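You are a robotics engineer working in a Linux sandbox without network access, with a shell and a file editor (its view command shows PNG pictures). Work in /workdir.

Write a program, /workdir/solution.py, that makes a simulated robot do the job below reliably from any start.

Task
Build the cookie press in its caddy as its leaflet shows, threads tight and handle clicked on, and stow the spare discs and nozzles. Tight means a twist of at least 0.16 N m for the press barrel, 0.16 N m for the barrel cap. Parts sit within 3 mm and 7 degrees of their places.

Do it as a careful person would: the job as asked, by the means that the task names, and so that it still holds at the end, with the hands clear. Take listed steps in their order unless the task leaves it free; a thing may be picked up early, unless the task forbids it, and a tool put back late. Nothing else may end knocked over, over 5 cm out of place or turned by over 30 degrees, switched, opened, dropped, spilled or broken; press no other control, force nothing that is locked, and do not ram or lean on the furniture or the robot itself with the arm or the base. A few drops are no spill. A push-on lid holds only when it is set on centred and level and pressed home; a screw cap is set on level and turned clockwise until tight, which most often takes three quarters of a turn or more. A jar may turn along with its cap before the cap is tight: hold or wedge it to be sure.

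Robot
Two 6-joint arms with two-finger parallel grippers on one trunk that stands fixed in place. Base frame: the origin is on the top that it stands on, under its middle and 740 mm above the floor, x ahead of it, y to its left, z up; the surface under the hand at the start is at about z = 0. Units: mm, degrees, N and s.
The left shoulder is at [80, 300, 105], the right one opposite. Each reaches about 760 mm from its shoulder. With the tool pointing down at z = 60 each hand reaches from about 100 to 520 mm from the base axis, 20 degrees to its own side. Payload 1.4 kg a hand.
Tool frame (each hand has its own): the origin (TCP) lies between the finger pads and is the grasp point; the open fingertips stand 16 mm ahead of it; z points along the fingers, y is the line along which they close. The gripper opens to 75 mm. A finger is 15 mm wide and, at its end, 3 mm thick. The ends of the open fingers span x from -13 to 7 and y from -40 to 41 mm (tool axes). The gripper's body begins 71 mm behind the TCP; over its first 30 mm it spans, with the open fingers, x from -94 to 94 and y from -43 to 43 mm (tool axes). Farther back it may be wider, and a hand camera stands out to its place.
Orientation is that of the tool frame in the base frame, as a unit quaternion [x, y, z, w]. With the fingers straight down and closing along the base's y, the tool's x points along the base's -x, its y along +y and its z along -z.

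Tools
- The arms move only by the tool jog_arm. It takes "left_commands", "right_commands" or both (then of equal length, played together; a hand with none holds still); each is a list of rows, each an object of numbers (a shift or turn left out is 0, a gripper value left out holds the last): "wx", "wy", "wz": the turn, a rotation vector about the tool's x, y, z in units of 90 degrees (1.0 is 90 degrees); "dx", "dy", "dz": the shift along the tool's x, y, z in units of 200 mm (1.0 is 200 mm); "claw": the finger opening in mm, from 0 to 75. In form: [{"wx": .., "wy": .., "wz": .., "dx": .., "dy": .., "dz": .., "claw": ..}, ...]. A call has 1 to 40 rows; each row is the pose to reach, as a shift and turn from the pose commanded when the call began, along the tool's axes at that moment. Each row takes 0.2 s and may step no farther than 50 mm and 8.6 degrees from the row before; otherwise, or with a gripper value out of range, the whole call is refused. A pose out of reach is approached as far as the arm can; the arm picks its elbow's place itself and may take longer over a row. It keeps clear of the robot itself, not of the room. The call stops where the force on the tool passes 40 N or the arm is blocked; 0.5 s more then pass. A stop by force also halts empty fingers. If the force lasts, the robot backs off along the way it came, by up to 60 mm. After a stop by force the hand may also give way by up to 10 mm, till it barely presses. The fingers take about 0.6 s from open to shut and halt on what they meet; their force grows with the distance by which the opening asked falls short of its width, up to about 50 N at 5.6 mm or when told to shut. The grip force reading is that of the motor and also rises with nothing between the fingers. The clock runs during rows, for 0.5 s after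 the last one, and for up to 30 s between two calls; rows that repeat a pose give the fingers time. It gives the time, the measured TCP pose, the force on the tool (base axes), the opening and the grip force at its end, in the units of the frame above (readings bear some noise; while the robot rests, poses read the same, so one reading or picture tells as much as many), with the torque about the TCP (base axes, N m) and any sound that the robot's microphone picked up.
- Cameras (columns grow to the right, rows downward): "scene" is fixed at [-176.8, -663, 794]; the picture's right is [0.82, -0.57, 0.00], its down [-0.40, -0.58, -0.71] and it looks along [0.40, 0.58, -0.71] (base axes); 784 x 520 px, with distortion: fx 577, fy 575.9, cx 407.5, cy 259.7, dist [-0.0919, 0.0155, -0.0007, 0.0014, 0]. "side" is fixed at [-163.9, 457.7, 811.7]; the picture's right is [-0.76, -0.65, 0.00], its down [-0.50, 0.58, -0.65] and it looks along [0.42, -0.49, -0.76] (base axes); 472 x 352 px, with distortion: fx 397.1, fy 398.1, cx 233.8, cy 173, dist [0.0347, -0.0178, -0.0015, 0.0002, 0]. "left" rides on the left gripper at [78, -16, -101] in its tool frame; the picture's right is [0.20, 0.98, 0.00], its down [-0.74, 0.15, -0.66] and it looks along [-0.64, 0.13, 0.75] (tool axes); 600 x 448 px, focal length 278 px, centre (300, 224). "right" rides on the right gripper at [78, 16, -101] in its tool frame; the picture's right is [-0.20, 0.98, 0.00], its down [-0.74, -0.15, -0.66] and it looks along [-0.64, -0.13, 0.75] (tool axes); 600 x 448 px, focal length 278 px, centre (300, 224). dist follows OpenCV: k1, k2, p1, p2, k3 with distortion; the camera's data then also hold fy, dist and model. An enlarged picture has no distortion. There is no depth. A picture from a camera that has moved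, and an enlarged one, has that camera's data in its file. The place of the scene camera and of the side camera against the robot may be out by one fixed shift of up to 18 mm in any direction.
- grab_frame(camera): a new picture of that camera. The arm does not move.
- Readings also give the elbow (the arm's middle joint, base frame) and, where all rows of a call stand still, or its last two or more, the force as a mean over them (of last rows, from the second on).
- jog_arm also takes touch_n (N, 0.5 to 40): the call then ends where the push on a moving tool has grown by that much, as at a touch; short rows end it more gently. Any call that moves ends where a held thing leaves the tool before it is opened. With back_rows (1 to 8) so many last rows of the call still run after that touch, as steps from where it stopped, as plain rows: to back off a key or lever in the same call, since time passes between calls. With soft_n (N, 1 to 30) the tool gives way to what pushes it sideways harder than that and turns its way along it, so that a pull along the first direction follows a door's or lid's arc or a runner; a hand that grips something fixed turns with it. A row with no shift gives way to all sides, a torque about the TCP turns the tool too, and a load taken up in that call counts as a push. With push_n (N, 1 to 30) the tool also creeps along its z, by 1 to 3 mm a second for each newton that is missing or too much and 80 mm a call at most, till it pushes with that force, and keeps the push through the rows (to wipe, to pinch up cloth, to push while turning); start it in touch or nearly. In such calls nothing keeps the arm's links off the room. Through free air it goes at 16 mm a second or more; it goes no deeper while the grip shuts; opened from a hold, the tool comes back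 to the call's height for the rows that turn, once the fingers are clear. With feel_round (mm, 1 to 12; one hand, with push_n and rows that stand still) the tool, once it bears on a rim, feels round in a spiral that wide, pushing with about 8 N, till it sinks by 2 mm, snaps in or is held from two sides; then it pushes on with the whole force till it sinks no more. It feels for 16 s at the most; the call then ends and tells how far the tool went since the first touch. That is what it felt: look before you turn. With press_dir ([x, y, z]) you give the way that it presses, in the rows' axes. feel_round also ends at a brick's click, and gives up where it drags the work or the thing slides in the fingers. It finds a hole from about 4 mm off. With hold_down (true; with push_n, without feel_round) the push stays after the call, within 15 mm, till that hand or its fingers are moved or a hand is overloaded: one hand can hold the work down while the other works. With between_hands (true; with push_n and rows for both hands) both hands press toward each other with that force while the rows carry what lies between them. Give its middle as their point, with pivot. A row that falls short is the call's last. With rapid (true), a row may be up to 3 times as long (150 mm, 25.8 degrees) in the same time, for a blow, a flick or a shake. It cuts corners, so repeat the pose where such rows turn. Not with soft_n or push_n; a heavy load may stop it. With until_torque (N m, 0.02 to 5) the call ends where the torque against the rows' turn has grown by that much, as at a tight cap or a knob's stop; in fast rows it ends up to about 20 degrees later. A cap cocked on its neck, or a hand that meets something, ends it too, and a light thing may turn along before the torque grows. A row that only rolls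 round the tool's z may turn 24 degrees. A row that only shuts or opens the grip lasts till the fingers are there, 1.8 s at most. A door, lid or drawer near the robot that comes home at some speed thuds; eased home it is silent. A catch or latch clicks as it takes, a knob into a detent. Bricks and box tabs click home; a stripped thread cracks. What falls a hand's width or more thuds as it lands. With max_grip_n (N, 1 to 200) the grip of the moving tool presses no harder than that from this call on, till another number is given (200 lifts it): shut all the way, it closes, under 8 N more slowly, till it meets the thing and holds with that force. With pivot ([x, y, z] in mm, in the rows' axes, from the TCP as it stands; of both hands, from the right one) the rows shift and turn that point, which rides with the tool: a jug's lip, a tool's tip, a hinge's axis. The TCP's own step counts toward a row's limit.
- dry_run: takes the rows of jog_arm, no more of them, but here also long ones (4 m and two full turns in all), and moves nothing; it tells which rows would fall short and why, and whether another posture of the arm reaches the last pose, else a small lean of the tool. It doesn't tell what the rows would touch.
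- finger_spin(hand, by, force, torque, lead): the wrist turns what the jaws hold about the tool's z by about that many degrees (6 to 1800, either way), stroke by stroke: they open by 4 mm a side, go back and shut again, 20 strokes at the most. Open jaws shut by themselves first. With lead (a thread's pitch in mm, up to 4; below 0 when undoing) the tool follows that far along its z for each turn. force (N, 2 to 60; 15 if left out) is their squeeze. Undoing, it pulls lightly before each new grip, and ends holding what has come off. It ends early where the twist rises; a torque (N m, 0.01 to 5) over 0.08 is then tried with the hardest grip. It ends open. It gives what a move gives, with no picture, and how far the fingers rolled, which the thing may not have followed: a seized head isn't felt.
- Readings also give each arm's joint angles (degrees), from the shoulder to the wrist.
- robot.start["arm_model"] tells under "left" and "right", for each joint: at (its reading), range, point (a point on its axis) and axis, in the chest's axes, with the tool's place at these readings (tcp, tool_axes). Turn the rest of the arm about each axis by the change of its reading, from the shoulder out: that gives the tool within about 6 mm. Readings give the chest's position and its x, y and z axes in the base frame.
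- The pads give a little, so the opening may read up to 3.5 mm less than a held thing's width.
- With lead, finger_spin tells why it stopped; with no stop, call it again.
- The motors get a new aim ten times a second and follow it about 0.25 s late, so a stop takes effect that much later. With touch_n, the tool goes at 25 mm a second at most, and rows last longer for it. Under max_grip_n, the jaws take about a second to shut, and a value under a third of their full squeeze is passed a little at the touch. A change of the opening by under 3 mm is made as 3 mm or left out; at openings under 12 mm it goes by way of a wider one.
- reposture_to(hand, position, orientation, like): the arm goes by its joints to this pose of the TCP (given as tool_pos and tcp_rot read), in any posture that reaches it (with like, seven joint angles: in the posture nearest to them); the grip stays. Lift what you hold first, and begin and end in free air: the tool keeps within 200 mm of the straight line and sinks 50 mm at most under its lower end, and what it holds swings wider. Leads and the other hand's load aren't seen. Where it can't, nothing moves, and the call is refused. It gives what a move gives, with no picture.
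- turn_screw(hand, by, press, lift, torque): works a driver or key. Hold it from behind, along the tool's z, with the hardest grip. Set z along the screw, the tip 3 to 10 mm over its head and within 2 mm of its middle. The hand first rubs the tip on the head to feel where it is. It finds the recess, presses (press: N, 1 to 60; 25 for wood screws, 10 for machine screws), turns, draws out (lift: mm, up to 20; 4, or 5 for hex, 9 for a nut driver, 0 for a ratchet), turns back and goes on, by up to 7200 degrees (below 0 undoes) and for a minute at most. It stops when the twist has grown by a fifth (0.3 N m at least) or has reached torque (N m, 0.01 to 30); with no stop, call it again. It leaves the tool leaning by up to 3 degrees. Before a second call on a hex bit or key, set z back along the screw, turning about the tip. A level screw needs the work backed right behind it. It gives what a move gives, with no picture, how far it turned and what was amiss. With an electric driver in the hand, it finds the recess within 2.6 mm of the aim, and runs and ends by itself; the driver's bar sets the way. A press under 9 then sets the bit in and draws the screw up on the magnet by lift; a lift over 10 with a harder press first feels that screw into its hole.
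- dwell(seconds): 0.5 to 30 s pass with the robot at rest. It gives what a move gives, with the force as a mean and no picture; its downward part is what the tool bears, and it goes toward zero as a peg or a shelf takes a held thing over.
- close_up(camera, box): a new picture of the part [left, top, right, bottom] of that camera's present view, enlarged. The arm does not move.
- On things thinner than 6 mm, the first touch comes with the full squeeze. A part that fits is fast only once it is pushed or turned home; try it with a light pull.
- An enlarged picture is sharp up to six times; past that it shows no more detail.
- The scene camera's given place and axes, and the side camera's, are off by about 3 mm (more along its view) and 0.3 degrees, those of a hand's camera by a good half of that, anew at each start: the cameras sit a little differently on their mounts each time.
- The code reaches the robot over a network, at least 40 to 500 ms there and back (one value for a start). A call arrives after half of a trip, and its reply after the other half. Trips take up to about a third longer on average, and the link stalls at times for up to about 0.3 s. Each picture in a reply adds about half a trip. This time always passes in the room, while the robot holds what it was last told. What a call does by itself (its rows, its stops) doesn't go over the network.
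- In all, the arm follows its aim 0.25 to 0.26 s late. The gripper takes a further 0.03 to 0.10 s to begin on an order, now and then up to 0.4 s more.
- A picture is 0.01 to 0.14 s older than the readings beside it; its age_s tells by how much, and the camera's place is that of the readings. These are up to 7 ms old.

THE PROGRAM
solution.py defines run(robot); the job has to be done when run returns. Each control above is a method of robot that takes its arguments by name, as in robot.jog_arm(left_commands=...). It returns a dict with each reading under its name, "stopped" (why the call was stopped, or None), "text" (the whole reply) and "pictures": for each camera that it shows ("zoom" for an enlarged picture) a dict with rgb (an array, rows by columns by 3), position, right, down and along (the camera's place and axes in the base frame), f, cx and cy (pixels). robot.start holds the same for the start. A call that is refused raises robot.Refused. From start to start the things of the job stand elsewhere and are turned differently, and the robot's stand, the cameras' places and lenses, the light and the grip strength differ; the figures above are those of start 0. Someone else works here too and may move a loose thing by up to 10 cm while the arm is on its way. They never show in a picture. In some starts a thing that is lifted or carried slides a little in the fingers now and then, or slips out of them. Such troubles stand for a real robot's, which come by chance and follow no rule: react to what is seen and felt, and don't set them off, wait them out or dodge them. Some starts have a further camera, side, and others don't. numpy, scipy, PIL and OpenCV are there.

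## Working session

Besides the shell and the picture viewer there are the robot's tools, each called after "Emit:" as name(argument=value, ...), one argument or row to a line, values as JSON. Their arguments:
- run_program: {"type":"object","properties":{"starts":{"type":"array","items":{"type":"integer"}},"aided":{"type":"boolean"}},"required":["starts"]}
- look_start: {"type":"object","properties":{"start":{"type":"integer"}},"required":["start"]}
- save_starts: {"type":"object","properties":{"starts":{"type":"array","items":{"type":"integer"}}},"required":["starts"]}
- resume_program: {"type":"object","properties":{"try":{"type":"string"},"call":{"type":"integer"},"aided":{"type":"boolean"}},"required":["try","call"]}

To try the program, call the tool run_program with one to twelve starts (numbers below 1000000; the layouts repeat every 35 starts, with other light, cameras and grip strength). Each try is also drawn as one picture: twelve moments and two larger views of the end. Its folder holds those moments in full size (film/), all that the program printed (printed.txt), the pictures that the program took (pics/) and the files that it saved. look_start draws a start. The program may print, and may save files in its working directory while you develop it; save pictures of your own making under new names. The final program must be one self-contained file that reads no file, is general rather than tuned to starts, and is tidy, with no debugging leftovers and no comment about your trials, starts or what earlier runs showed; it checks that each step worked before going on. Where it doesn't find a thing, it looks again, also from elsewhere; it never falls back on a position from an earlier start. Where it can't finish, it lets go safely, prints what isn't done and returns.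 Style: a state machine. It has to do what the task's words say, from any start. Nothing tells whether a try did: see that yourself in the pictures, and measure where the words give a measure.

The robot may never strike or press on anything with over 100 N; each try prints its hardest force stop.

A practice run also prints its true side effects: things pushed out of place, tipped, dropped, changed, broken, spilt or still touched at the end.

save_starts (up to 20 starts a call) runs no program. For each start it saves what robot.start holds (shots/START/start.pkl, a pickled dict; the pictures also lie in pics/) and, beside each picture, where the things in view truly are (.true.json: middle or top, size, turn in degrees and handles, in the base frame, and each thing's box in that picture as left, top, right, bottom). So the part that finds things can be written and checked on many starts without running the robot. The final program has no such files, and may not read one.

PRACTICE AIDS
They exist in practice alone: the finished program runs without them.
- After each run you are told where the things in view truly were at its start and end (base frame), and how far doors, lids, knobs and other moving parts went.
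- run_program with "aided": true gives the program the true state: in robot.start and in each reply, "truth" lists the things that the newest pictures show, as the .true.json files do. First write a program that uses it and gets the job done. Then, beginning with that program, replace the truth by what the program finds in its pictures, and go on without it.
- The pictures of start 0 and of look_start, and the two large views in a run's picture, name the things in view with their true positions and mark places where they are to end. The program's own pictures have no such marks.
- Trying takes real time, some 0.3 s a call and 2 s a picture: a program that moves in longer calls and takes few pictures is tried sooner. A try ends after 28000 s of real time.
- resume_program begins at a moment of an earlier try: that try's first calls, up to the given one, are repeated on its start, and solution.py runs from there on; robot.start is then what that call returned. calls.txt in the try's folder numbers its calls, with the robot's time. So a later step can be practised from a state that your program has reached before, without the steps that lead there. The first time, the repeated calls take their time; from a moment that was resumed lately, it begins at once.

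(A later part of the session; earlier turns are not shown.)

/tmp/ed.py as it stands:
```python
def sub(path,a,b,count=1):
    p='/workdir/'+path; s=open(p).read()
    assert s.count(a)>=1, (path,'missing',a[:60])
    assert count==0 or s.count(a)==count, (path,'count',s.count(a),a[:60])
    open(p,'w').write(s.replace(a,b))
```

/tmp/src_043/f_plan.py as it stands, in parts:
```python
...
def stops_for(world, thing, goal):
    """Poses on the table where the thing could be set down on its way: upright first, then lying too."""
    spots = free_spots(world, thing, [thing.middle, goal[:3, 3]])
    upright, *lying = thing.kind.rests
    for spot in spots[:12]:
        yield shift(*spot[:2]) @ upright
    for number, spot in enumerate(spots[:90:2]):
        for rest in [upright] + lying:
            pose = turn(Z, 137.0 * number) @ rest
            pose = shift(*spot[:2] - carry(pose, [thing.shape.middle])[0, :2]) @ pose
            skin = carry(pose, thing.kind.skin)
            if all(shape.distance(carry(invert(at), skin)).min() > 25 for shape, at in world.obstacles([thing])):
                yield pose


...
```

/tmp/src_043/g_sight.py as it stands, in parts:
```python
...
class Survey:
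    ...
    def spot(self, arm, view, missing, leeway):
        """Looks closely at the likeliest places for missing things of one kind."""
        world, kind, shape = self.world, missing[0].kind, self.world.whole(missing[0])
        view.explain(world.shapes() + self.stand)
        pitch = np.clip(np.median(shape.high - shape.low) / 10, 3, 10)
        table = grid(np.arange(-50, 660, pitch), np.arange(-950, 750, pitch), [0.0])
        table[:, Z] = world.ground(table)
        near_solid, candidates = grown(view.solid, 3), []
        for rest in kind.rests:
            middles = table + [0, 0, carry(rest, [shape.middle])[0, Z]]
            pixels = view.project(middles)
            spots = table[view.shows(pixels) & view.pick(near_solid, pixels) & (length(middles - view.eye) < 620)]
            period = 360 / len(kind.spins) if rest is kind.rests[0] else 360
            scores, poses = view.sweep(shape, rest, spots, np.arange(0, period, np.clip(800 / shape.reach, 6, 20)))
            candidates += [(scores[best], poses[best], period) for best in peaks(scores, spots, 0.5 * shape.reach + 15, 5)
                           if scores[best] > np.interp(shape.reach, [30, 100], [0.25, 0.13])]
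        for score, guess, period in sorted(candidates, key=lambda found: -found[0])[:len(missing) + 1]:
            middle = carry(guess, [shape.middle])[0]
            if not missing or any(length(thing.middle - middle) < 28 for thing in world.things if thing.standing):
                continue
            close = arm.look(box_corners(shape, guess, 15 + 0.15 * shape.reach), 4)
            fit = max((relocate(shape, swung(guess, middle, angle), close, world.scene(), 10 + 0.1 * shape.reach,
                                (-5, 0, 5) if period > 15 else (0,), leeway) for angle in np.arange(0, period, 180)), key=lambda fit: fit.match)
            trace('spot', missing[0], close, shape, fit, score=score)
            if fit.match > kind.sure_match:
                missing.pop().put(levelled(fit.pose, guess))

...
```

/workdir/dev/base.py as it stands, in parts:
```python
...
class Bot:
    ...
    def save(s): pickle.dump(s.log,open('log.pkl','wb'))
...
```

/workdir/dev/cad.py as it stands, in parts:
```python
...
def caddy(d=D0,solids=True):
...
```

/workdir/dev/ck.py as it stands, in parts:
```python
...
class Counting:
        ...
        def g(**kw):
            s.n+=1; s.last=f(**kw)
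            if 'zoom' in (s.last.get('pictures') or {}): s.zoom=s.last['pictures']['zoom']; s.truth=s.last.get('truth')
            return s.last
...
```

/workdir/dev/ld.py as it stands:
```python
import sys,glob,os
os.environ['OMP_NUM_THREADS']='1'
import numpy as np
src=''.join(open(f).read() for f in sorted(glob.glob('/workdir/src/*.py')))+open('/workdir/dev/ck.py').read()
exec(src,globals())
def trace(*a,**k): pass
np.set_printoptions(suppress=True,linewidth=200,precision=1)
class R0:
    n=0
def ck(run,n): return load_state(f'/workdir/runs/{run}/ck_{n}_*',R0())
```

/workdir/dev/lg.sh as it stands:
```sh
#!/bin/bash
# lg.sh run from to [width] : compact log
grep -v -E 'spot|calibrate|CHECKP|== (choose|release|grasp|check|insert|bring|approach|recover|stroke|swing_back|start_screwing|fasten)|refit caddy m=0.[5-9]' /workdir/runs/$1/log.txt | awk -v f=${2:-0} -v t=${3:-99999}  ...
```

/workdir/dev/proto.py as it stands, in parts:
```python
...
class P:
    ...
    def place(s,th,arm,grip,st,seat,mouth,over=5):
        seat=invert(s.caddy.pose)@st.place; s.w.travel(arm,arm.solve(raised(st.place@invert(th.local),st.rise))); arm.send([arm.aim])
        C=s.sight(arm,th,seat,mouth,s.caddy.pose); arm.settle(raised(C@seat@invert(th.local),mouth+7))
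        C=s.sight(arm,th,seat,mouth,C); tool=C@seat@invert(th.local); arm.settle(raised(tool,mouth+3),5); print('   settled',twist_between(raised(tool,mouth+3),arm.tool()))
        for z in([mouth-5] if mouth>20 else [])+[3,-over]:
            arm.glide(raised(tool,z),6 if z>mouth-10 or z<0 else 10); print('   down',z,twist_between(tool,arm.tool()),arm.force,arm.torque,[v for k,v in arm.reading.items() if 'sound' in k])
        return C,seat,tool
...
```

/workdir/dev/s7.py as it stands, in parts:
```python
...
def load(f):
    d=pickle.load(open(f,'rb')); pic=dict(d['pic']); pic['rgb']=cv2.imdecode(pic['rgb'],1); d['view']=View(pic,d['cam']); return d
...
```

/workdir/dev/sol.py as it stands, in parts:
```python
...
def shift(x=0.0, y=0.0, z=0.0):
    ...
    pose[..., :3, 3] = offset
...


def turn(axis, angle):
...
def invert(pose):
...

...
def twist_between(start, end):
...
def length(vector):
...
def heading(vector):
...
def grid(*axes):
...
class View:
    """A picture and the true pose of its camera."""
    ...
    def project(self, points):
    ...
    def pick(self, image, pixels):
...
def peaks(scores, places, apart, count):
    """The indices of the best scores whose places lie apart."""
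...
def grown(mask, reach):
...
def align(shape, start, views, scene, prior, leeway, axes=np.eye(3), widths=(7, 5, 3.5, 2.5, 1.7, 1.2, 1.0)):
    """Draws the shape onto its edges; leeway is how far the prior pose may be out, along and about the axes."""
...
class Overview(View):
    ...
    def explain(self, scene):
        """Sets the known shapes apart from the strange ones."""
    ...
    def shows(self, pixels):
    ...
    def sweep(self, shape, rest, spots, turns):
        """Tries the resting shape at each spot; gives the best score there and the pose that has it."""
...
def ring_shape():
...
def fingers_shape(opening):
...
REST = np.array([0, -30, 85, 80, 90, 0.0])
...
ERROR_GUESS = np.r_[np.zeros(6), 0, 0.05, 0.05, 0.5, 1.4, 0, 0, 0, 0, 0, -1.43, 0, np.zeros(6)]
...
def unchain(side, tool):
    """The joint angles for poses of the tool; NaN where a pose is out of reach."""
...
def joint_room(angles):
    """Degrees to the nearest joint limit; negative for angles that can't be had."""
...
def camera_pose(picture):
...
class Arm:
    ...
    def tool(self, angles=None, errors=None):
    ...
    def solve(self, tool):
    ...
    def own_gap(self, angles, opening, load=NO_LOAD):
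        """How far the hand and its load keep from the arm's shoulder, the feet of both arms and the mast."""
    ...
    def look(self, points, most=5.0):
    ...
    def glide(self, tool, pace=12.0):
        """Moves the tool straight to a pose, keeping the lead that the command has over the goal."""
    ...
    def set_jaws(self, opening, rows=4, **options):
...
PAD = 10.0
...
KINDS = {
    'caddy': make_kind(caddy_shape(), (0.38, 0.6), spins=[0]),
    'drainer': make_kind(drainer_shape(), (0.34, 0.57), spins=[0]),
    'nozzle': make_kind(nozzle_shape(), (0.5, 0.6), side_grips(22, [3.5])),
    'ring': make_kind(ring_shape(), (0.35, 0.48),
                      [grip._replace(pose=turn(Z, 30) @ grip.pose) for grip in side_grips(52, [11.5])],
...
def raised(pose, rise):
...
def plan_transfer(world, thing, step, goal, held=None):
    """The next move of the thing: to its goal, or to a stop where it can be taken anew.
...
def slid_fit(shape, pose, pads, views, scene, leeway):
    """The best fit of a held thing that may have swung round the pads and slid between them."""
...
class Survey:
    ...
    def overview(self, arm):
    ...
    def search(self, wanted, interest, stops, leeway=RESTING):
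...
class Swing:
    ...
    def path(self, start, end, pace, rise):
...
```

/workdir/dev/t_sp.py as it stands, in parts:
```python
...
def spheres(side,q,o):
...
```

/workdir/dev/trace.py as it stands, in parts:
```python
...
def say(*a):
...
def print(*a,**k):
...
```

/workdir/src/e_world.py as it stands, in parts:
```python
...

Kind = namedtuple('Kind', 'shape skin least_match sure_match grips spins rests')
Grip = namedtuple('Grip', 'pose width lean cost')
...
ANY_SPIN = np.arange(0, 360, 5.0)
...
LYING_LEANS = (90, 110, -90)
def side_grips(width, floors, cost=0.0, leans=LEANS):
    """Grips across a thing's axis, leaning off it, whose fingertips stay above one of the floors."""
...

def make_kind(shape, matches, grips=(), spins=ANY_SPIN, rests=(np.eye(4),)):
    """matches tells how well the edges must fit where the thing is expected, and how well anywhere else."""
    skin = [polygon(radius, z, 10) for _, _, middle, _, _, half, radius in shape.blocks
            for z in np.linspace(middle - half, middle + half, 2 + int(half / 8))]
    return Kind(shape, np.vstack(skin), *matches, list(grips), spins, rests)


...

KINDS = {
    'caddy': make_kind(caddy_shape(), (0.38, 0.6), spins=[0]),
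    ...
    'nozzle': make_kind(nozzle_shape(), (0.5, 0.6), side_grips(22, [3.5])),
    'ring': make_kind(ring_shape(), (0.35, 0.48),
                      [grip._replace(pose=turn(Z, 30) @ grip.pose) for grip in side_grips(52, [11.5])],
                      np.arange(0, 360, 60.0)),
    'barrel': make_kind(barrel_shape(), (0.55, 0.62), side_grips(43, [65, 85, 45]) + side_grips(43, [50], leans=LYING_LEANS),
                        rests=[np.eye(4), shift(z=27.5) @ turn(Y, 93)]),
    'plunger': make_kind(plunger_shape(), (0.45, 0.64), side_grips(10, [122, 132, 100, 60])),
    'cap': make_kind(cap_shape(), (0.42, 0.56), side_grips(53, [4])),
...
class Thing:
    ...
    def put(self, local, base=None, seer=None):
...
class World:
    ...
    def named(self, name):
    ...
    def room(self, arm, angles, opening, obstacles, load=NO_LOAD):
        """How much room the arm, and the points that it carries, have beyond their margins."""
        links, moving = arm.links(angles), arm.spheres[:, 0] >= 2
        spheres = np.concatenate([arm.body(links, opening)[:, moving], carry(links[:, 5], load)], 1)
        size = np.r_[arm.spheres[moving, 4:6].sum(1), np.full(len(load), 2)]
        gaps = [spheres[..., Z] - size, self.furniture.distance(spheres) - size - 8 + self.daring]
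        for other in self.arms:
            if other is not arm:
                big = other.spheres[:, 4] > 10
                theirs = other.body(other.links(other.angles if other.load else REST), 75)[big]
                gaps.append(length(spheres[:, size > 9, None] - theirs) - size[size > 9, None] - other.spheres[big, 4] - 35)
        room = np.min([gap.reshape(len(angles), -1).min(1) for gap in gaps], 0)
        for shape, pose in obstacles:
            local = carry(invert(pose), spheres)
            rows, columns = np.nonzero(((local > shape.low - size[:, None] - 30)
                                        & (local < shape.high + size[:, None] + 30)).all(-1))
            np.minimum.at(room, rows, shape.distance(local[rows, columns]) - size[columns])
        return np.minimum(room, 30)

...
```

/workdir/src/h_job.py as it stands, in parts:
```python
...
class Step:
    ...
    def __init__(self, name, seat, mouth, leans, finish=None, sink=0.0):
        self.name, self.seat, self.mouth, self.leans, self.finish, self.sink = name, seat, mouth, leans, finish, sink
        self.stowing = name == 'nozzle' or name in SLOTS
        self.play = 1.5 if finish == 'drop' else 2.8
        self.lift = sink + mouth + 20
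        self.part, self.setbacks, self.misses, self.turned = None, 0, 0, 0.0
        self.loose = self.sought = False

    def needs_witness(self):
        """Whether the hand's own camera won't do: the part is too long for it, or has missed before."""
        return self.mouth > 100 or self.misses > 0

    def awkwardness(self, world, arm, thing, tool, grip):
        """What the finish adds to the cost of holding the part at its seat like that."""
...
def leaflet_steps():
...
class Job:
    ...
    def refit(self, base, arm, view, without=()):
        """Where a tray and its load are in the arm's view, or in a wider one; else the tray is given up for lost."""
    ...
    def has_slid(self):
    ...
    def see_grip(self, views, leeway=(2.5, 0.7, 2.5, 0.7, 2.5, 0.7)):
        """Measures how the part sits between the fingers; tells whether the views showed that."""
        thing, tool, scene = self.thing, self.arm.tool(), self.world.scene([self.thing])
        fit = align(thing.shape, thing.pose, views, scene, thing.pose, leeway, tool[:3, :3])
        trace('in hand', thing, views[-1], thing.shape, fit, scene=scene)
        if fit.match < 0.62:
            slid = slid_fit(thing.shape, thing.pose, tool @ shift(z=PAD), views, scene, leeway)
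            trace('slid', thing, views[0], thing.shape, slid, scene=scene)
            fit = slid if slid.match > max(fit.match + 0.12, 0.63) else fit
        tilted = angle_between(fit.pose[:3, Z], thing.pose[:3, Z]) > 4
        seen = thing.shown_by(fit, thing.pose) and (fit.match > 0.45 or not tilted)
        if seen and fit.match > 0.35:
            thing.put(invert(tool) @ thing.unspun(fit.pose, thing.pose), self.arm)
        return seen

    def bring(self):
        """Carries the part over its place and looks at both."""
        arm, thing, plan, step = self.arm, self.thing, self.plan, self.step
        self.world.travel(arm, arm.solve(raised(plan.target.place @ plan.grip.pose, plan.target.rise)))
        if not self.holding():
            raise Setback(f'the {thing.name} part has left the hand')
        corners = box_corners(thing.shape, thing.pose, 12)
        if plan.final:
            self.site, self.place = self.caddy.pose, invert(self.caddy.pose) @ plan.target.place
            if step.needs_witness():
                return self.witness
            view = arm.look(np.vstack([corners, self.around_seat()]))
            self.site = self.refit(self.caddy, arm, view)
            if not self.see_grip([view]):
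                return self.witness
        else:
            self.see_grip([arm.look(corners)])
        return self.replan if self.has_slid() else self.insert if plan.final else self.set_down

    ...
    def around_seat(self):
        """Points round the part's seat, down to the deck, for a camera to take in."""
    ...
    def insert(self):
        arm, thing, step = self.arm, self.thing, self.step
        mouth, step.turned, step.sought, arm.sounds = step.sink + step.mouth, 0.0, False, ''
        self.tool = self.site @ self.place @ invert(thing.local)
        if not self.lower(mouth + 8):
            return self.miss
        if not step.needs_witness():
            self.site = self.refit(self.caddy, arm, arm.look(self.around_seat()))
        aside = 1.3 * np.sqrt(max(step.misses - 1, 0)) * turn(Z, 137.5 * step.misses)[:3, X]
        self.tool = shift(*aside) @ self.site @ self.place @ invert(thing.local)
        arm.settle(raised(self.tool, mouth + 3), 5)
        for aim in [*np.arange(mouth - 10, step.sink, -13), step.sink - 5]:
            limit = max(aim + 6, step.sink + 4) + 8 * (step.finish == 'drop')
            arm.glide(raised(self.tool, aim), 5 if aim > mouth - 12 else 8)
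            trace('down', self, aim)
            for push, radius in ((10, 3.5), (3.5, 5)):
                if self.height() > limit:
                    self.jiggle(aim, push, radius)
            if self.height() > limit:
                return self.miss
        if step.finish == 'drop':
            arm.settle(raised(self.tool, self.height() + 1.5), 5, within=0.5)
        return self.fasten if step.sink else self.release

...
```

View /workdir/dev/m.png

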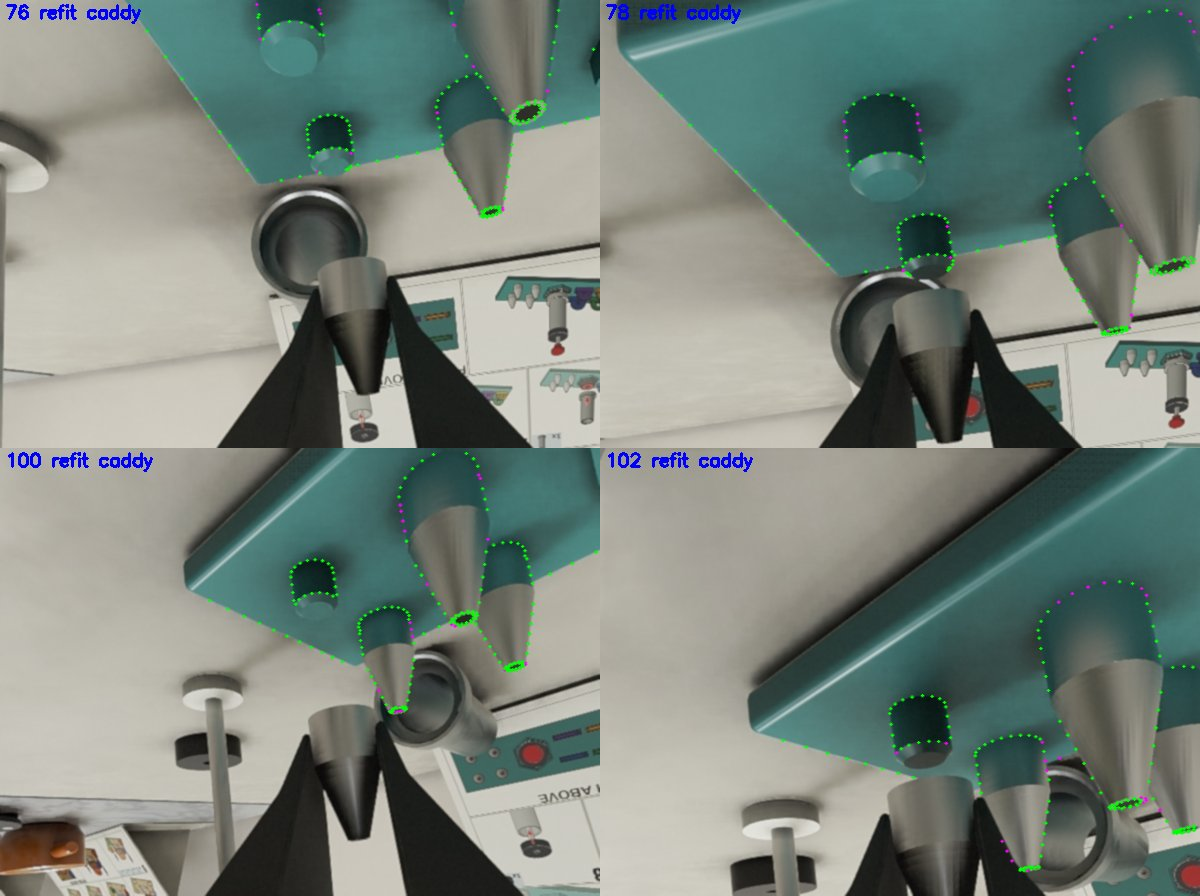

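```bash
cd /workdir/dev; cat > st.py <<'EOF'
import re,glob,sys,collections
S=collections.defaultdict(lambda:[0,0,0])
for f in sorted(glob.glob('/workdir/runs/0*/log.txt')):
    run=f.split('/')[-2]
    if run[:3]<sys.argv[1]: continue
    cur=None; lean=None; first=False
    for l in open(f):
        m=re.search(r'plan (\w+) (\w+) lean (-?\d+)',l)
        if m: name='disc' if m[1] in('green','blue','yellow','purple') else m[1]; lean=int(m[3]); first=True
        if '== insert' in l and first: cur=S[name,lean]; cur[0]+=1; st=False; first=False
        elif '== ' in l and cur is not None:
            if '== miss' in l: cur[2]+=1; print('miss',run,name,lean,l.split()[0])
            cur=None
        if 'stirred' in l and cur is not None and not st: cur[1]+=1; st=True
last=None
for k in sorted(S):
    if k[0]!=last: print('\n',k[0],end=': '); last=k[0]
    print(f'{k[1]}°: {S[k][0]}/{S[k][1]}/{S[k][2]}',end='  ')
EOF
python st.py 031
```

```text
miss 031_start24 disc 90 129
miss 031_start3 disc 90 161
miss 032_start13 ring 0 329
miss 032_start15 nozzle 40 322
miss 035_start17 cap 40 513
miss 035_start20 disc 90 98
miss 035_start21 disc 90 151
miss 039_start31 red 0 348
miss 039_start65 red 0 334
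miss 042_start965796 nozzle -30 341
miss 043_start80 ring -15 234
miss 045_start624318 nozzle 40 301

 barrel: 10°: 26/0/0  20°: 33/0/0  30°: 2/0/0  
 cap: 20°: 14/0/0  30°: 43/3/0  40°: 4/2/1  
 disc: 90°: 256/9/4  
 handle: 30°: 58/0/0  40°: 2/0/0  50°: 1/0/0  
 nozzle: -30°: 8/2/1  -15°: 21/5/0  0°: 141/5/0  10°: 19/1/0  20°: 28/1/0  30°: 17/5/0  40°: 20/8/2  
 plunger: 40°: 57/0/0  50°: 4/0/0  
 red: 0°: 50/24/2  10°: 6/0/0  20°: 8/3/0  30°: 1/0/0  
 ring: -15°: 3/1/1  0°: 51/1/1  10°: 3/0/0  30°: 2/1/0  40°: 4/3/0  50°: 2/0/0  
```

```bash
cd /workdir; dev/lg.sh 045_start437382 0 130 170 | head -30; grep -E 'spot caddy|calibrate' runs/045_start437382/log.txt | cut -c1-150 | head -30; grep -B3 -A3 'was stopped' runs/045_start283486/log.txt | cut -c1-200
```

```text
0 clock 09:36:58
0 == wake green
4 == find_caddy green
23 !! the caddy is not to be seen
23 == find_caddy green
49 == take_stock green
83 == vet green
83 plan green left lean 90 final 49 from [387.8 152.7 26 ]
86 [25] refit drainer m=0.50 moved [1.6 0.2 1.4 0.5 -0.1 -0.1] 
86 [26] approach green m=0.39 moved [-0.1 -0.4 1.4] err [1.2 -2.1 1.4] tilt 90 incaddy [-206 174.3 26 ]
95 grasp 2.9 [0 -0.5 0.4 -0.2 0 0 ]
98 [28] in hand green m=0.27 moved [-0.4 -0.9 0.3 0 0.4 -0.3] err [0.1 0.4 2 ] tilt 90 incaddy [-119.3 21.2 68 ]
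98 [29] slid green m=0.41 moved [0 -2.1 -0.6 -42 -1.7 -0.1] err [0.6 -0.8 1.1] tilt 90 incaddy [-119.3 21.2 68 ]
98 == witness green
103 [32] in hand green m=0.67 moved [0.2 -1.1 -0.9 0 0 -0.2] err [1 0.3 0 ] tilt 90 incaddy [-119.3 21.2 68 ]
111 down 4.0 [0.6 -0.8 9.2 -0.2 -0.4 0.2] [0.3 -0.2 0.7] 
112 down -5.0 [1.1 -0.7 0.1 -0.2 -0.4 0.2] [-1.1 -0.3 1.3] 
117 [35] check green m=0.76 off [0.1 -1.5 -0.6 0 -0.4 0.8] err [1 0.3 -0.5] tilt 90 incaddy [-116.3 23.1 34 ]
117 == vet blue
117 plan blue left lean 90 final 12 from [361.6 222.5 26 ]
119 [36] refit drainer m=0.45 moved [1.1 0.5 0.6 0.3 0.1 0.1] 
119 [37] approach blue m=0.53 moved [-0.2 -1.4 0.7] err [2.7 -1.3 -0.7] tilt 90 incaddy [-276 147.7 26 ]
129 grasp 2.9 [-0.1 0.1 -0.2 -0.1 0.3 0.1]
27    [0] spot caddy m=0.71 score 0.21 at [261.1 -61.2   4.1] 
27 == calibrate green t=None real=218
30    [1] calibrate caddy m=0.72 moved [-24.1  13.6  10.6   0.4  -3.1   2.5] 
32    [2] calibrate caddy m=0.71 moved [-2.8 -2.5 -4.6  0.3 -0.3  0.2] 
34    [3] calibrate caddy m=0.71 moved [ 2.1  2.6  1.   0.1 -0.7 -0.3] 
36    [4] calibrate caddy m=0.79 moved [-0.4 -1.2 -2.3 -0.8 -0.2  0.1] 
38    [5] calibrate caddy m=0.70 moved [-0.1  0.3  1.3  0.2 -0.2 -0.2] 
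41    [6] calibrate caddy m=0.69 moved [18.2 -0.5  3.2  1.4 -5.  -2.5] 
43    [7] calibrate caddy m=0.71 moved [-0.1 -6.9  5.4 -0.9 -0.1  0.3] 
45    [8] calibrate caddy m=0.71 moved [ 3.  -1.1 -0.3 -0.2 -0.6  0.1] 
47    [9] calibrate caddy m=0.77 moved [ 1.8 -1.3  1.2 -0.2 -0.6 -0.3] 
49    [10] calibrate caddy m=0.74 moved [ 0.9  0.6 -0.7  0.  -0.4 -0.2] 
366    [96] approach barrel m=0.74 moved [ 0.4  2.  -0.7] err [ 1.5  1.2 -1.4] tilt 93 incaddy [ -74.8 -216.7   25. ]
366 == grasp barrel t=None real=1140
372    grasp 42.2 [ 0.6 -0.2  0.3 -0.3 -0.1 -0. ]
373 !! Setback: the left arm was stopped
373 !! stopped: stopped in row 5 (left hand): the held thing left the tool; the commanded pose is now the measured one None
373 == recover barrel t=729.4 real=1151
375 == choose barrel t=732.3 real=1154
```

```bash
cd /workdir; awk '$1>=360 && $1<=420' runs/045_start283486/log.txt | grep -v CHECKP | cut -c1-170; grep -B2 -A2 'no free way' runs/045_start437382/log.txt | cut -c1-160; ls runs/045_start437382/pics | head -30 | tr '\n' ' '
```

```text
363 == choose barrel t=700.4 real=1116
363 == vet barrel t=700.4 real=1125
363 == approach barrel t=700.4 real=1125
363    plan barrel left lean 60 stop [ 340.  -156.4    0. ] 139 from [ 230.7 -204.9   27.5]
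366    [96] approach barrel m=0.74 moved [ 0.4  2.  -0.7] err [ 1.5  1.2 -1.4] tilt 93 incaddy [ -74.8 -216.7   25. ]
366 == grasp barrel t=None real=1140
372    grasp 42.2 [ 0.6 -0.2  0.3 -0.3 -0.1 -0. ]
373 !! Setback: the left arm was stopped
373 !! stopped: stopped in row 5 (left hand): the held thing left the tool; the commanded pose is now the measured one None
373 == recover barrel t=729.4 real=1151
375 == choose barrel t=732.3 real=1154
375 == seek barrel t=732.3 real=1154
378    [97] spot barrel m=0.82 score 0.60 at [ 299.9 -229.2   26.5] err [-0.7  1.7 -1.1] tilt 93 incaddy [ -10.2 -239.9   25. ]
378 == choose barrel t=None real=1166
378 == vet barrel t=None real=1175
378 == approach barrel t=None real=1175
378    plan barrel left lean 60 stop [ 340.  -129.2    0. ] 144 from [ 299.9 -229.2   27.5]
380    [98] approach barrel m=0.71 moved [ 3.7  0.2 -0.2] err [ 3.   1.9 -0.9] tilt 93 incaddy [ -10.2 -239.9   25. ]
380 == grasp barrel t=None real=1190
391    grasp 42.2 [-0.9  0.6 -2.3  0.2  0.2  0. ]
392 == bring barrel t=771.0 real=1205
394    [99] in hand barrel m=0.76 moved [-0.   0.5 -1.2 -0.1 -0.1 -0. ] err [-1.7  1.3 -1.6] tilt 2 incaddy [  -6.2 -185.9  133. ]
394 == set_down barrel t=None real=1218
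404 == choose barrel t=793.6 real=1240
404 == vet barrel t=793.6 real=1242
404 == approach barrel t=793.6 real=1242
404    plan barrel left lean 30 final 35 from [ 340.  -129.2    0. ]
406    [100] approach barrel m=0.74 moved [-0.1 -1.5 -3. ] err [-0.1 -0.7 -3.5] tilt 0 incaddy [  -3.4 -193.    63. ]
406 == grasp barrel t=None real=1248
416    grasp 42.2 [ 0.3 -0.8 -0.7 -0.2 -0.1  0. ]
417 == bring barrel t=813.6 real=1266
419    [101] refit caddy m=0.71 moved [-1.   1.3  0.5  0.   0.1 -0.1] 
419    [102] in hand barrel m=0.70 moved [ 1.1 -0.1  3.  -0.4 -1.1  0. ] err [ 0.1 -0.2  0. ] tilt 0 incaddy [ -3.    0.1 170. ]
419 == insert barrel t=None real=1272
270    grasp 20.9 [-0.1  0.3  0.1  0.1  0.1  0.2]
271 == bring nozzle t=594.2 real=996
271 !! Setback: the left arm has no free way
271 == recover nozzle t=594.2 real=1011
272 == choose nozzle t=608.0 real=1027
--
272 == replan nozzle t=608.0 real=1027
272 == bring nozzle t=608.0 real=1027
272 !! Setback: the left arm has no free way
272 == recover nozzle t=608.0 real=1039
273 == choose nozzle t=620.0 real=1051
000_left.json 000_left.png 000_right.json 000_right.png 000_scene.json 000_scene.png 000_side.json 000_side.png 008_left.json 008_left.png 011_left.json 011_left.png 015_right.json 015_right.png 018_right.json 018_right.png 021_right.json 021_right.png 024_right.json 024_right.png 029_left.json 029_left.png 033_right.json 033_right.png 038_left.json 038_left.png 039_zoom.json 039_zoom.png 044_zoom.json 044_zoom.png 
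```

```bash
cd /workdir/dev; cat > t1.py <<'EOF'
from ld import *
import pickle
job=ck('045_start624318',304); th=job.thing; local=th.local
d=pickle.load(open('../runs/045_start624318/d087.pkl','rb'))
pic=dict(d['pic']); pic['rgb']=cv2.imdecode(pic['rgb'],-1); v=View(pic,d['cam']); tool=d['tool']
scene=[(KINDS[n].shape,p) for n,p,me,b in d['things'] if p is not None and not me]+[(fingers_shape(d['opening']),tool)]
pose=tool@local; lee=(2.5,.7,2.5,.7,2.5,.7)
f=align(th.shape,pose,[v],scene,pose,lee,tool[:3,:3]); print(f.match,twist_between(local,invert(tool)@f.pose))
f=slid_fit(th.shape,pose,tool@shift(z=PAD),[v],scene,lee); print(f.match,twist_between(local,invert(tool)@f.pose), f.pose[:3,2])
print([t for t in d['truth'] if 'nozzle' in t['name']][0])
EOF
python t1.py; python - <<'EOF'
from PIL import Image
import glob
fs=sorted(glob.glob('/workdir/runs/045_start437382/pics/0[0-3]?_*t.png'))[2:11]
W=Image.new('RGB',(1200,896))
for i,f in enumerate(fs): W.paste(Image.open(f).resize((400,298)),(i%3*400,i//3*298))
W.save('/workdir/dev/m.png'); print([f[-14:] for f in fs])
EOF
```

```text
0.6459965228603217 [-1.4 -0.3 -1.4 -0.3  3.1  0.3]
0.7897460115336475 [ 3.1 -0.  -3.9  0.  18.8 -0. ] [0.2 0.3 0.9]
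{'name': 'icing nozzle', 'centre': [419.0, -261.0, 72.0], 'size': [22.0, 22.0, 40.0], 'yaw': 170.0, 'tilt': 20, 'foot_top_z': [48.0, 95.0]}
['s/008_left.png', 's/011_left.png', '/015_right.png', '/018_right.png', '/021_right.png', '/024_right.png', 's/029_left.png', '/033_right.png', 's/038_left.png']
```

View /workdir/dev/m.png

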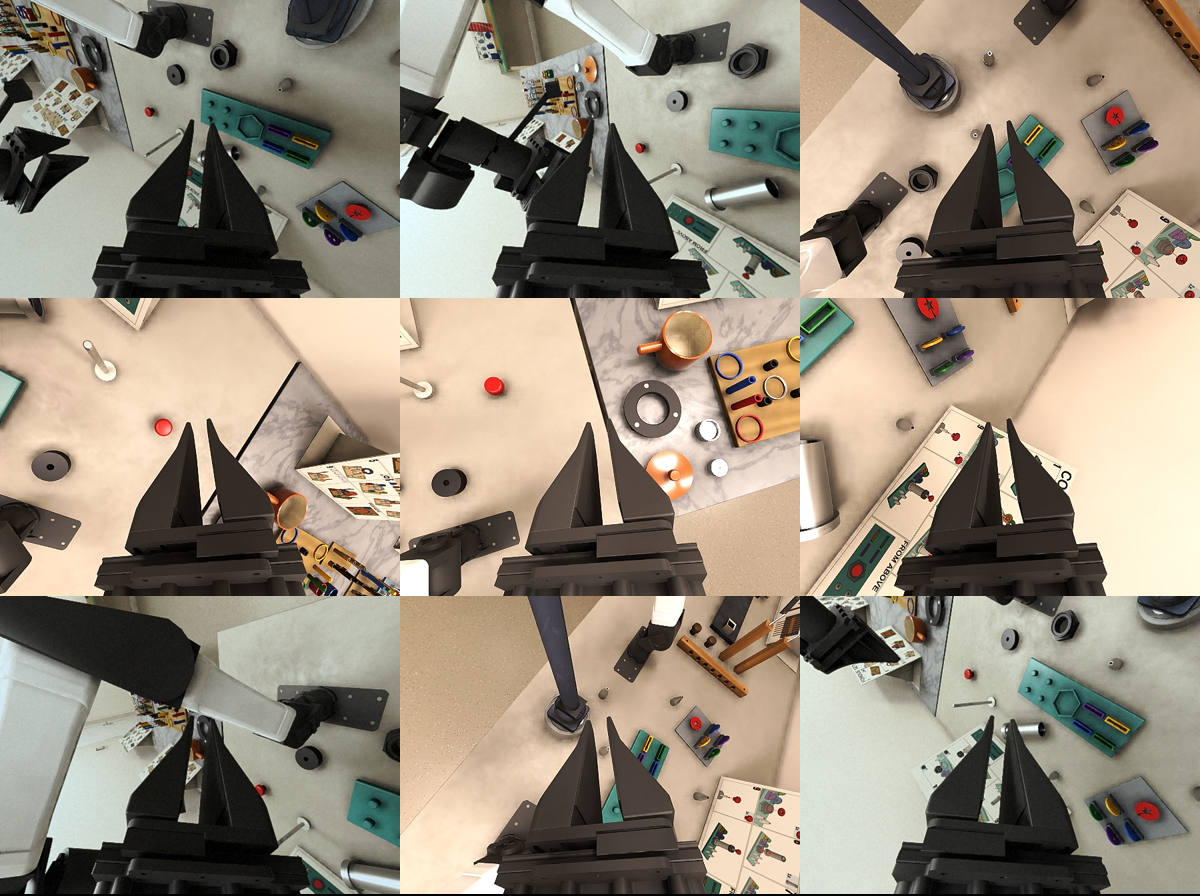

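```bash
cd /workdir/dev; cat > t2.py <<'EOF'
from ld import *
import pickle,re,time
for f in sorted(glob.glob('../runs/04[245]*/log.txt'))[int(sys.argv[1])::2]:
    run=os.path.dirname(f); wit=False
    for l in open(f):
        if '== ' in l: wit='witness' in l
        m=re.search(r'\[(\d+)\] in hand (\w+) m=([\d.]+)',l)
        if m and not wit and float(m[3])>=0.62:
            d=pickle.load(open(f'{run}/d{int(m[1]):03d}.pkl','rb'))
            pic=dict(d['pic']); pic['rgb']=cv2.imdecode(pic['rgb'],-1); v=View(pic,d['cam']); tool=d['tool']
            scene=[(KINDS[n].shape,p) for n,p,me,b in d['things'] if p is not None and not me]+[(fingers_shape(d['opening']),tool)]
            pose=[p for n,p,me,b in d['things'] if me][0]; t=time.time()
            s=slid_fit(KINDS[m[2]].shape,pose,tool@shift(z=PAD),[v],scene,(2.5,.7,2.5,.7,2.5,.7))
            print(run[-16:],m[1],m[2],m[3],f'{s.match-float(m[3]):.2f}',twist_between(d['fit'][0],s.pose),f'{time.time()-t:.1f}',flush=True)
EOF
(timeout 400 python t2.py 0 > o0.txt 2>&1 &); (timeout 400 python t2.py 1 > o1.txt 2>&1 &)
cat > t1.py <<'EOF'
from ld import *
import json
from PIL import Image
job=ck('045_start437382',49); W=job.world
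for t in W.things: t.local=None if t.base is None else t.local
for f in('008_left','015_right','038_left'):
    pic=json.load(open(f'../runs/045_start437382/pics/{f}.json')); pic['rgb']=np.array(Image.open(f'../runs/045_start437382/pics/{f}.png').convert('RGB'))
    arm=job.arms['right' in f]; arm.errors=ERROR_GUESS.copy(); arm.opening=12
    for a in job.arms: a.angles=REST
    def photo(): 
        arm.angles=unchain(arm.side,camera_pose(pic)@invert(arm.mount)); return pic,arm.tool()@arm.lens
    arm.photo=photo; view=job.survey.overview(arm); view.explain(job.survey.stand); shape=job.caddy.shape
    table=grid(np.arange(-50,660,10),np.arange(-950,750,10),[0.]); px=view.project(table+[0,0,14])
    spots=table[view.shows(px)&view.pick(grown(view.solid,3),px)&(length(table-view.eye)<620)]
    sc,po=view.sweep(shape,np.eye(4),spots,np.arange(0,360,6))
    print(f,[(round(sc[b],3),spots[b][:2].tolist()) for b in peaks(sc,spots,95,4)],shape.reach)
    if f[2]=='8' and f[1]=='0': Image.fromarray(np.hstack([pic['rgb'],np.dstack([view.solid,view.strange,view.clear]).astype(np.uint8)*255])).save('m.png')
EOF
python t1.py
```

```text
008_left [(np.float64(0.067), [260.0, -120.0]), (np.float64(0.046), [200.0, -340.0]), (np.float64(0.039), [250.0, -20.0]), (np.float64(0.036), [450.0, 150.0])] 158.68916157066303
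015_right [(np.float64(0.042), [430.0, 260.0]), (np.float64(0.035), [260.0, 70.0]), (np.float64(0.03), [160.0, -240.0]), (np.float64(0.029), [290.0, 180.0])] 158.68916157066303
038_left [(np.float64(0.213), [260.0, -60.0]), (np.float64(0.054), [440.0, 160.0]), (np.float64(0.049), [280.0, -180.0]), (np.float64(0.037), [350.0, -100.0])] 158.68916157066303
```

View /workdir/dev/m.png

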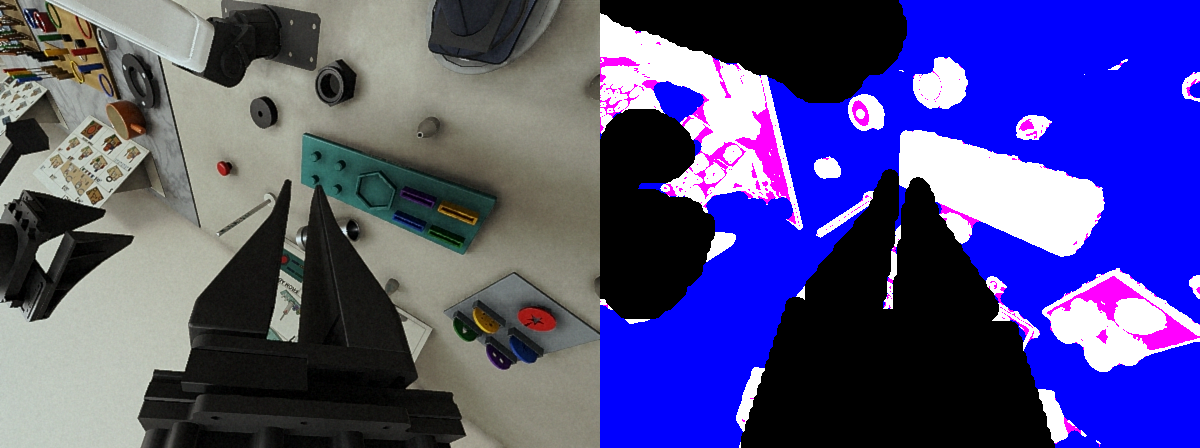

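```bash
cd /workdir/dev; sleep 200; wc -l o0.txt o1.txt; pgrep -f t2.py; cat o0.txt o1.txt | sort -k5 -g -r | head -12; cat o0.txt o1.txt | awk '{s[$3]+=$NF;n[$3]++} END{for(k in s)print k,n[k],s[k]/n[k]}'
```

```text
   99 o0.txt
   94 o1.txt
  193 total
16964
16968
/045_start624318 87 nozzle 0.65 0.14 [ -2.8  -4.2  -0.9 -13.7   7.5   0. ] 1.3
/045_start538670 67 nozzle 0.66 0.06 [-2.6  1.8  9.1 -2.7 39.   0.3] 1.2
/042_start792545 45 yellow 0.65 0.05 [-0.1 -0.2  0.9 -4.5  3.9  0.1] 0.4
/042_start715085 29 green 0.66 0.05 [ -0.1  -0.7  -0.5 -17.1   5.5  -0.1] 0.5
s/045_start60181 71 nozzle 0.79 0.03 [ 0.1 -0.1 -0.6  3.1  1.9  0. ] 1.2
/045_start180582 75 nozzle 0.67 0.03 [ 0.3 -0.4 -1.   1.1  0.2 -0. ] 1.3
/044_start964471 74 nozzle 0.66 0.03 [-0.2 -0.1  0.1 -0.2  0.2 -0. ] 1.5
/042_start293651 80 nozzle 0.70 0.03 [ 0.6 -0.3 -2.3  0.8  0.3 -0. ] 1.7
s/044_start33960 63 nozzle 0.65 0.02 [ 0.  -0.1 -0.3  0.4  0.2 -0. ] 1.3
/045_start437382 68 nozzle 0.65 0.02 [ 0.1  0.1 -0.4 -0.3  0.2 -0. ] 1.5
/045_start427089 66 nozzle 0.77 0.02 [-0.   0.1 -0.5 -0.2 -0.  -0. ] 1.2
/045_start130533 60 nozzle 0.67 0.02 [ 0.1 -0.1 -0.2  0.1  0.1  0. ] 1.3
barrel 50 5.43
cap 22 0.804545
red 21 0.457143
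yellow 1 0.4
plunger 1 3
nozzle 96 1.46042
green 1 0.5
blue 1 0.4
```

```bash
cd /workdir; pkill -f t2.py; cat > /tmp/e.py <<'EOF'
exec(open('/tmp/ed.py').read())
H='src/h_job.py'; E='src/e_world.py'; G='src/g_sight.py'
sub(H,"""        if fit.match < 0.62:
            slid = slid_fit(thing.shape, thing.pose, tool @ shift(z=PAD), views, scene, leeway)
            trace('slid', thing, views[0], thing.shape, slid, scene=scene)
            fit = slid if slid.match > max(fit.match + 0.12, 0.63) else fit
""","""        slid = slid_fit(thing.shape, thing.pose, tool @ shift(z=PAD), views, scene, leeway)
        if slid.match > max(fit.match + 0.11, 0.63):
            fit = slid
            trace('slid', thing, views[0], thing.shape, slid, scene=scene)
""")
sub(H,"""            if step.needs_witness():
                return self.witness
            view = arm.look(np.vstack([corners, self.around_seat()]))
            self.site = self.refit(self.caddy, arm, view)
            if not self.see_grip([view]):
                return self.witness
""","""            if step.out_of_sight:
                return self.witness
            view = arm.look(np.vstack([corners, self.around_seat()]))
            self.site = self.refit(self.caddy, arm, view)
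            if not self.see_grip([view]) or (step.misses and not self.has_slid()):
                return self.witness
""")
sub(H,"""        self.lift = sink + mouth + 20
""","""        self.lift = sink + mouth + 20
        self.out_of_sight = mouth > 100  # too long for the camera of the hand that holds it
""")
sub(H,'''    def needs_witness(self):
        """Whether the hand's own camera won't do: the part is too long for it, or has missed before."""
        return self.mouth > 100 or self.misses > 0

''','')
sub(H,"if not step.needs_witness():","if not step.out_of_sight and not step.misses:")
sub(E,"Kind = namedtuple('Kind', 'shape skin least_match sure_match grips spins rests')","Kind = namedtuple('Kind', 'shape skin least_match sure_match grips spins rests falls')")
sub(E,'''def make_kind(shape, matches, grips=(), spins=ANY_SPIN, rests=(np.eye(4),)):
    """matches tells how well the edges must fit where the thing is expected, and how well anywhere else."""
''','''def make_kind(shape, matches, grips=(), spins=ANY_SPIN, rests=(np.eye(4),), falls=()):
    """matches tells how well the edges must fit where the thing is expected, and how well anywhere else.

    rests are the poses in which it is put on a table, and falls those that it takes only by mishap.
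    """
''')
sub(E,"list(grips), spins, rests)","list(grips), spins, list(rests), list(falls))")
sub(E,"""KINDS = {""","""def ring_kind():
    by_flats = [(30, grip) for grip in side_grips(52, [11.5])]
    by_neck = [(spin, grip) for spin in range(0, 60, 15) for grip in side_grips(47, [21.5], 25, (0, -15, -30))]
    grips = [grip._replace(pose=turn(Z, spin) @ grip.pose) for spin, grip in by_flats + by_neck]
    return make_kind(ring_shape(), (0.35, 0.48), grips, np.arange(0, 360, 60.0))


KINDS = {""")
sub(E,"""    'ring': make_kind(ring_shape(), (0.35, 0.48),
                      [grip._replace(pose=turn(Z, 30) @ grip.pose) for grip in side_grips(52, [11.5])],
                      np.arange(0, 360, 60.0)),
""","""    'ring': ring_kind(),
""")
sub(E,"""side_grips(10, [122, 132, 100, 60])),""","""side_grips(10, [122, 132, 100, 60]),
                         falls=[shift(z=17) @ turn(Y, 94.4)]),""")
sub(E,"""        size = np.r_[arm.spheres[moving, 4:6].sum(1), np.full(len(load), 2)]
""","""        size = np.r_[arm.spheres[moving, 4:6] @ [1, 1 - self.daring / 24], np.full(len(load), 2)]
""")
sub(G,"        for rest in kind.rests:\n","        for rest in kind.rests + (kind.falls if missing[0].last_seen is not None else []):\n")
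sub(G,"np.interp(shape.reach, [30, 100], [0.25, 0.13])","np.interp(shape.reach, [30, 100, 160], [0.25, 0.13, 0.06])")
EOF
python /tmp/e.py; cat dev/resume.txt; cd dev; cat > t1.py <<'EOF'
from ld import *
import time
job=ck('045_start624318',406); W=job.world; th=W.named('ring')[0]; step=leaflet_steps()[8]
for d in(0,3,6):
    W.daring=d; t=time.time(); p=plan_transfer(W,th,step,job.caddy.pose@step.seat)
    print(d,p and (p.arm.name,p.grip.width,p.grip.lean,p.final,p.cost,p.arm.own_gap(p.arm.solve(raised(p.source.place@p.grip.pose,p.source.rise*np.array([0,.5,1]))),71)),time.time()-t)
W.daring=0; th=W.named('plunger')[0]; step=leaflet_steps()[11]
for yaw in range(0,360,45):
    th.put(shift(300,-480)@turn(Z,yaw)@shift(-80)@th.kind.falls[0]); t=time.time(); p=plan_transfer(W,th,step,job.caddy.pose@step.seat)
    print(yaw,p and (p.arm.name,p.grip.pose[2,3].round(),p.grip.lean,p.final,p.cost,p.target.place[:3,3]),time.time()-t)
EOF
python t1.py
```

```text
/workdir/runs/039_start80/ck_161_choose_purple.pkl
0 ('right', 47, 0, True, np.float64(54.948587172619916), array([3.4, 3.6, 4.7])) 0.339707612991333
3 ('right', 47, 0, True, np.float64(51.33608717261991), array([3.4, 3.6, 4.7])) 0.33447861671447754
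6 ('right', 47, 0, True, np.float64(47.723587172619915), array([3.4, 3.6, 4.7])) 0.34143686294555664
0 ('right', np.float64(72.0), 70, False, np.float64(174.75424057988272), array([ 340. , -439.7,    0. ])) 6.988619327545166
45 ('right', np.float64(72.0), 70, False, np.float64(166.1893844970164), array([ 340. , -439.7,    0. ])) 6.95643949508667
90 ('right', np.float64(74.0), 60, True, np.float64(71.14948680897636), array([ 280.9, -213.1,   43. ])) 0.9594085216522217
135 ('right', np.float64(74.0), -60, False, np.float64(163.92435454329888), array([ 235. , -544.7,    0. ])) 7.983258485794067
180 ('right', np.float64(74.0), -60, False, np.float64(157.3595118058193), array([ 235. , -544.7,    0. ])) 7.939126968383789
225 ('right', np.float64(74.0), 60, True, np.float64(71.78873441664227), array([ 280.9, -213.1,   43. ])) 0.7991020679473877
270 ('right', np.float64(72.0), 70, False, np.float64(169.0776243377991), array([ 340. , -439.7,    0. ])) 7.080755233764648
315 None 0.499056339263916
```

```bash
cd /workdir; cat > /tmp/e.py <<'EOF'
exec(open('/tmp/ed.py').read())
E='src/e_world.py'
sub(E,"""side_grips(10, [122, 132, 100, 60]),
                         falls=""","""side_grips(10, [122, 132, 100, 60])
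                         + side_grips(10, [45], 20, LYING_LEANS), falls=""")
sub('src/f_plan.py',"upright, *lying = thing.kind.rests\n","upright, *lying = thing.kind.rests + thing.kind.falls\n")
EOF
python /tmp/e.py; cd dev; sed -i 's/^for d in(0,3,6)/for d in()/; s/range(0,360,45)/(0,300,315,330)/' t1.py; python t1.py
cat > inj2.py <<'EOF'

def UNTIL(job):
    job.steps=[job.steps[i] for i in (0,1,2,3,8,11)]
    k=KINDS['ring']; k.grips[:]=[g for g in k.grips if g.width==47 and g.lean==-15][1:2]
    done=set(); old=trace
    def tr(kind,*a,**k):
        if kind=='state':
            n=a[1].__name__
            if n=='bring' and job.step.name=='plunger' and 'c' not in done:
                done.add('c'); say('INJECT drop'); arm=job.arm; p=job.thing.pose
                for ang in (35,-35):
                    t=p@turn(Z,heading((invert(p)@arm.tool())[:3,X]))
                    t=t@shift(z=100)@turn(Y,ang)@shift(z=-100)@invert(t)@arm.tool()
                    if joint_room(arm.solve(t))>3: break
                arm.glide(t); arm.set_jaws(60,6); arm.set_jaws(0,6)
            if n=='bring' and job.step.name=='plunger' and 'c' in done and job.plan.final and job.step.setbacks:
                say('END'); job.step.setbacks=12
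        old(kind,*a,**k)
    globals()['trace']=tr
    # stand-in for the barrel, so that only high grips are final
    KINDS['plunger'].grips[:]=[g if g.pose[2,3]>115 else g._replace(lean=g.lean+1000) for g in KINDS['plunger'].grips]
EOF
cd ..; dev/mk.sh ck.py trace.py rs.py inj2.py
```

```text
0 ('right', np.float64(72.0), 70, False, np.float64(174.75424057988272), array([ 340. , -439.7,    0. ])) 7.4712975025177
300 ('right', np.float64(72.0), 70, False, np.float64(189.37933450381786), array([ 340. , -439.7,    0. ])) 7.1030049324035645
315 ('right', np.float64(52.0), 90, False, np.float64(176.93768056191976), array([ 279. , -533.6,   17. ])) 15.650500774383545
330 ('right', np.float64(52.0), 90, False, np.float64(176.7563889565456), array([ 279. , -533.6,   17. ])) 15.18282175064087
```

Emit:
resume_program(
  try="039_start80",
  call=161,
  aided=true,
)

```text
start 80: the program ran to its end; ended at 1134 s after 272 calls; force stops 0; side effects: none; picture: runs/046_start80/film.png
truly, at the start (base frame, mm): cookie press caddy middle [154.0, -16.0, 14.0], turned -91.0 degrees; six-sided foot ring middle [375.0, -161.0, 14.0], turned -122.0 degrees; red pattern disc middle [281.0, 214.0, 18.0], turned -96.0 degrees; green pattern disc middle [372.0, 172.0, 26.0], turned -96.0 degrees; blue pattern disc middle [334.0, 237.0, 26.0], turned -96.0 degrees; yellow pattern disc middle [327.0, 177.0, 26.0], turned -96.0 degrees; purple pattern disc middle [378.0, 232.0, 26.0], turned -96.0 degrees; plunger middle [148.0, -213.0, 80.0], turned 78.0 degrees; icing nozzle middle [11.0, 73.0, 20.0], turned 89.0 degrees; icing nozzle middle [254.0, 343.0, 20.0], turned -15.0 degrees; icing nozzle middle [401.0, -21.0, 20.0], turned 30.0 degrees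; icing nozzle middle [185.0, 318.0, 20.0], turned 50.0 degrees; press barrel middle [198.0, -347.0, 25.0], turned -42.0 degrees; barrel cap middle [318.0, -46.0, 9.0], turned -65.0 degrees; plunger handle middle [323.0, -244.0, 14.0], turned 166.0 degrees; disc drainer middle [326.0, 209.0, 10.0], turned -96.0 degrees
truly, at the end (base frame, mm): cookie press caddy middle [154.0, -16.0, 14.0], turned -91.0 degrees; six-sided foot ring middle [154.0, -15.0, 28.0], turned 89.0 degrees; red pattern disc middle [280.0, 214.0, 18.0], turned -96.0 degrees; green pattern disc middle [180.0, 104.0, 34.0], turned 89.0 degrees; blue pattern disc middle [178.0, 46.0, 34.0], turned -90.0 degrees; yellow pattern disc middle [135.0, 103.0, 34.0], turned -90.0 degrees; purple pattern disc middle [135.0, 49.0, 34.0], turned 89.0 degrees; plunger middle [153.0, -16.0, 119.0], turned 80.0 degrees; icing nozzle middle [11.0, 73.0, 20.0], turned 89.0 degrees; icing nozzle middle [254.0, 343.0, 20.0], turned -15.0 degrees; icing nozzle middle [401.0, -21.0, 20.0], turned 30.0 degrees; icing nozzle middle [185.0, 318.0, 20.0], turned 50.0 degrees; press barrel middle [198.0, -347.0, 25.0], turned -42.0 degrees; barrel cap middle [318.0, -46.0, 9.0], turned -65.0 degrees; plunger handle middle [323.0, -244.0, 14.0], turned 166.0 degrees; disc drainer middle [324.0, 209.0, 10.0], turned -96.0 degrees
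Setback: the plunger part has left the hand
Setback: there is no way to take the plunger part to its place
Setback: the plunger part is not where it was
Setback: the plunger part is not where it was
Setback: the plunger part is not where it was
Setback: the plunger part is not where it was
Setback: the plunger part is not where it was
Setback: the plunger part is not where it was
The press is built and the spare parts are stowed.
```

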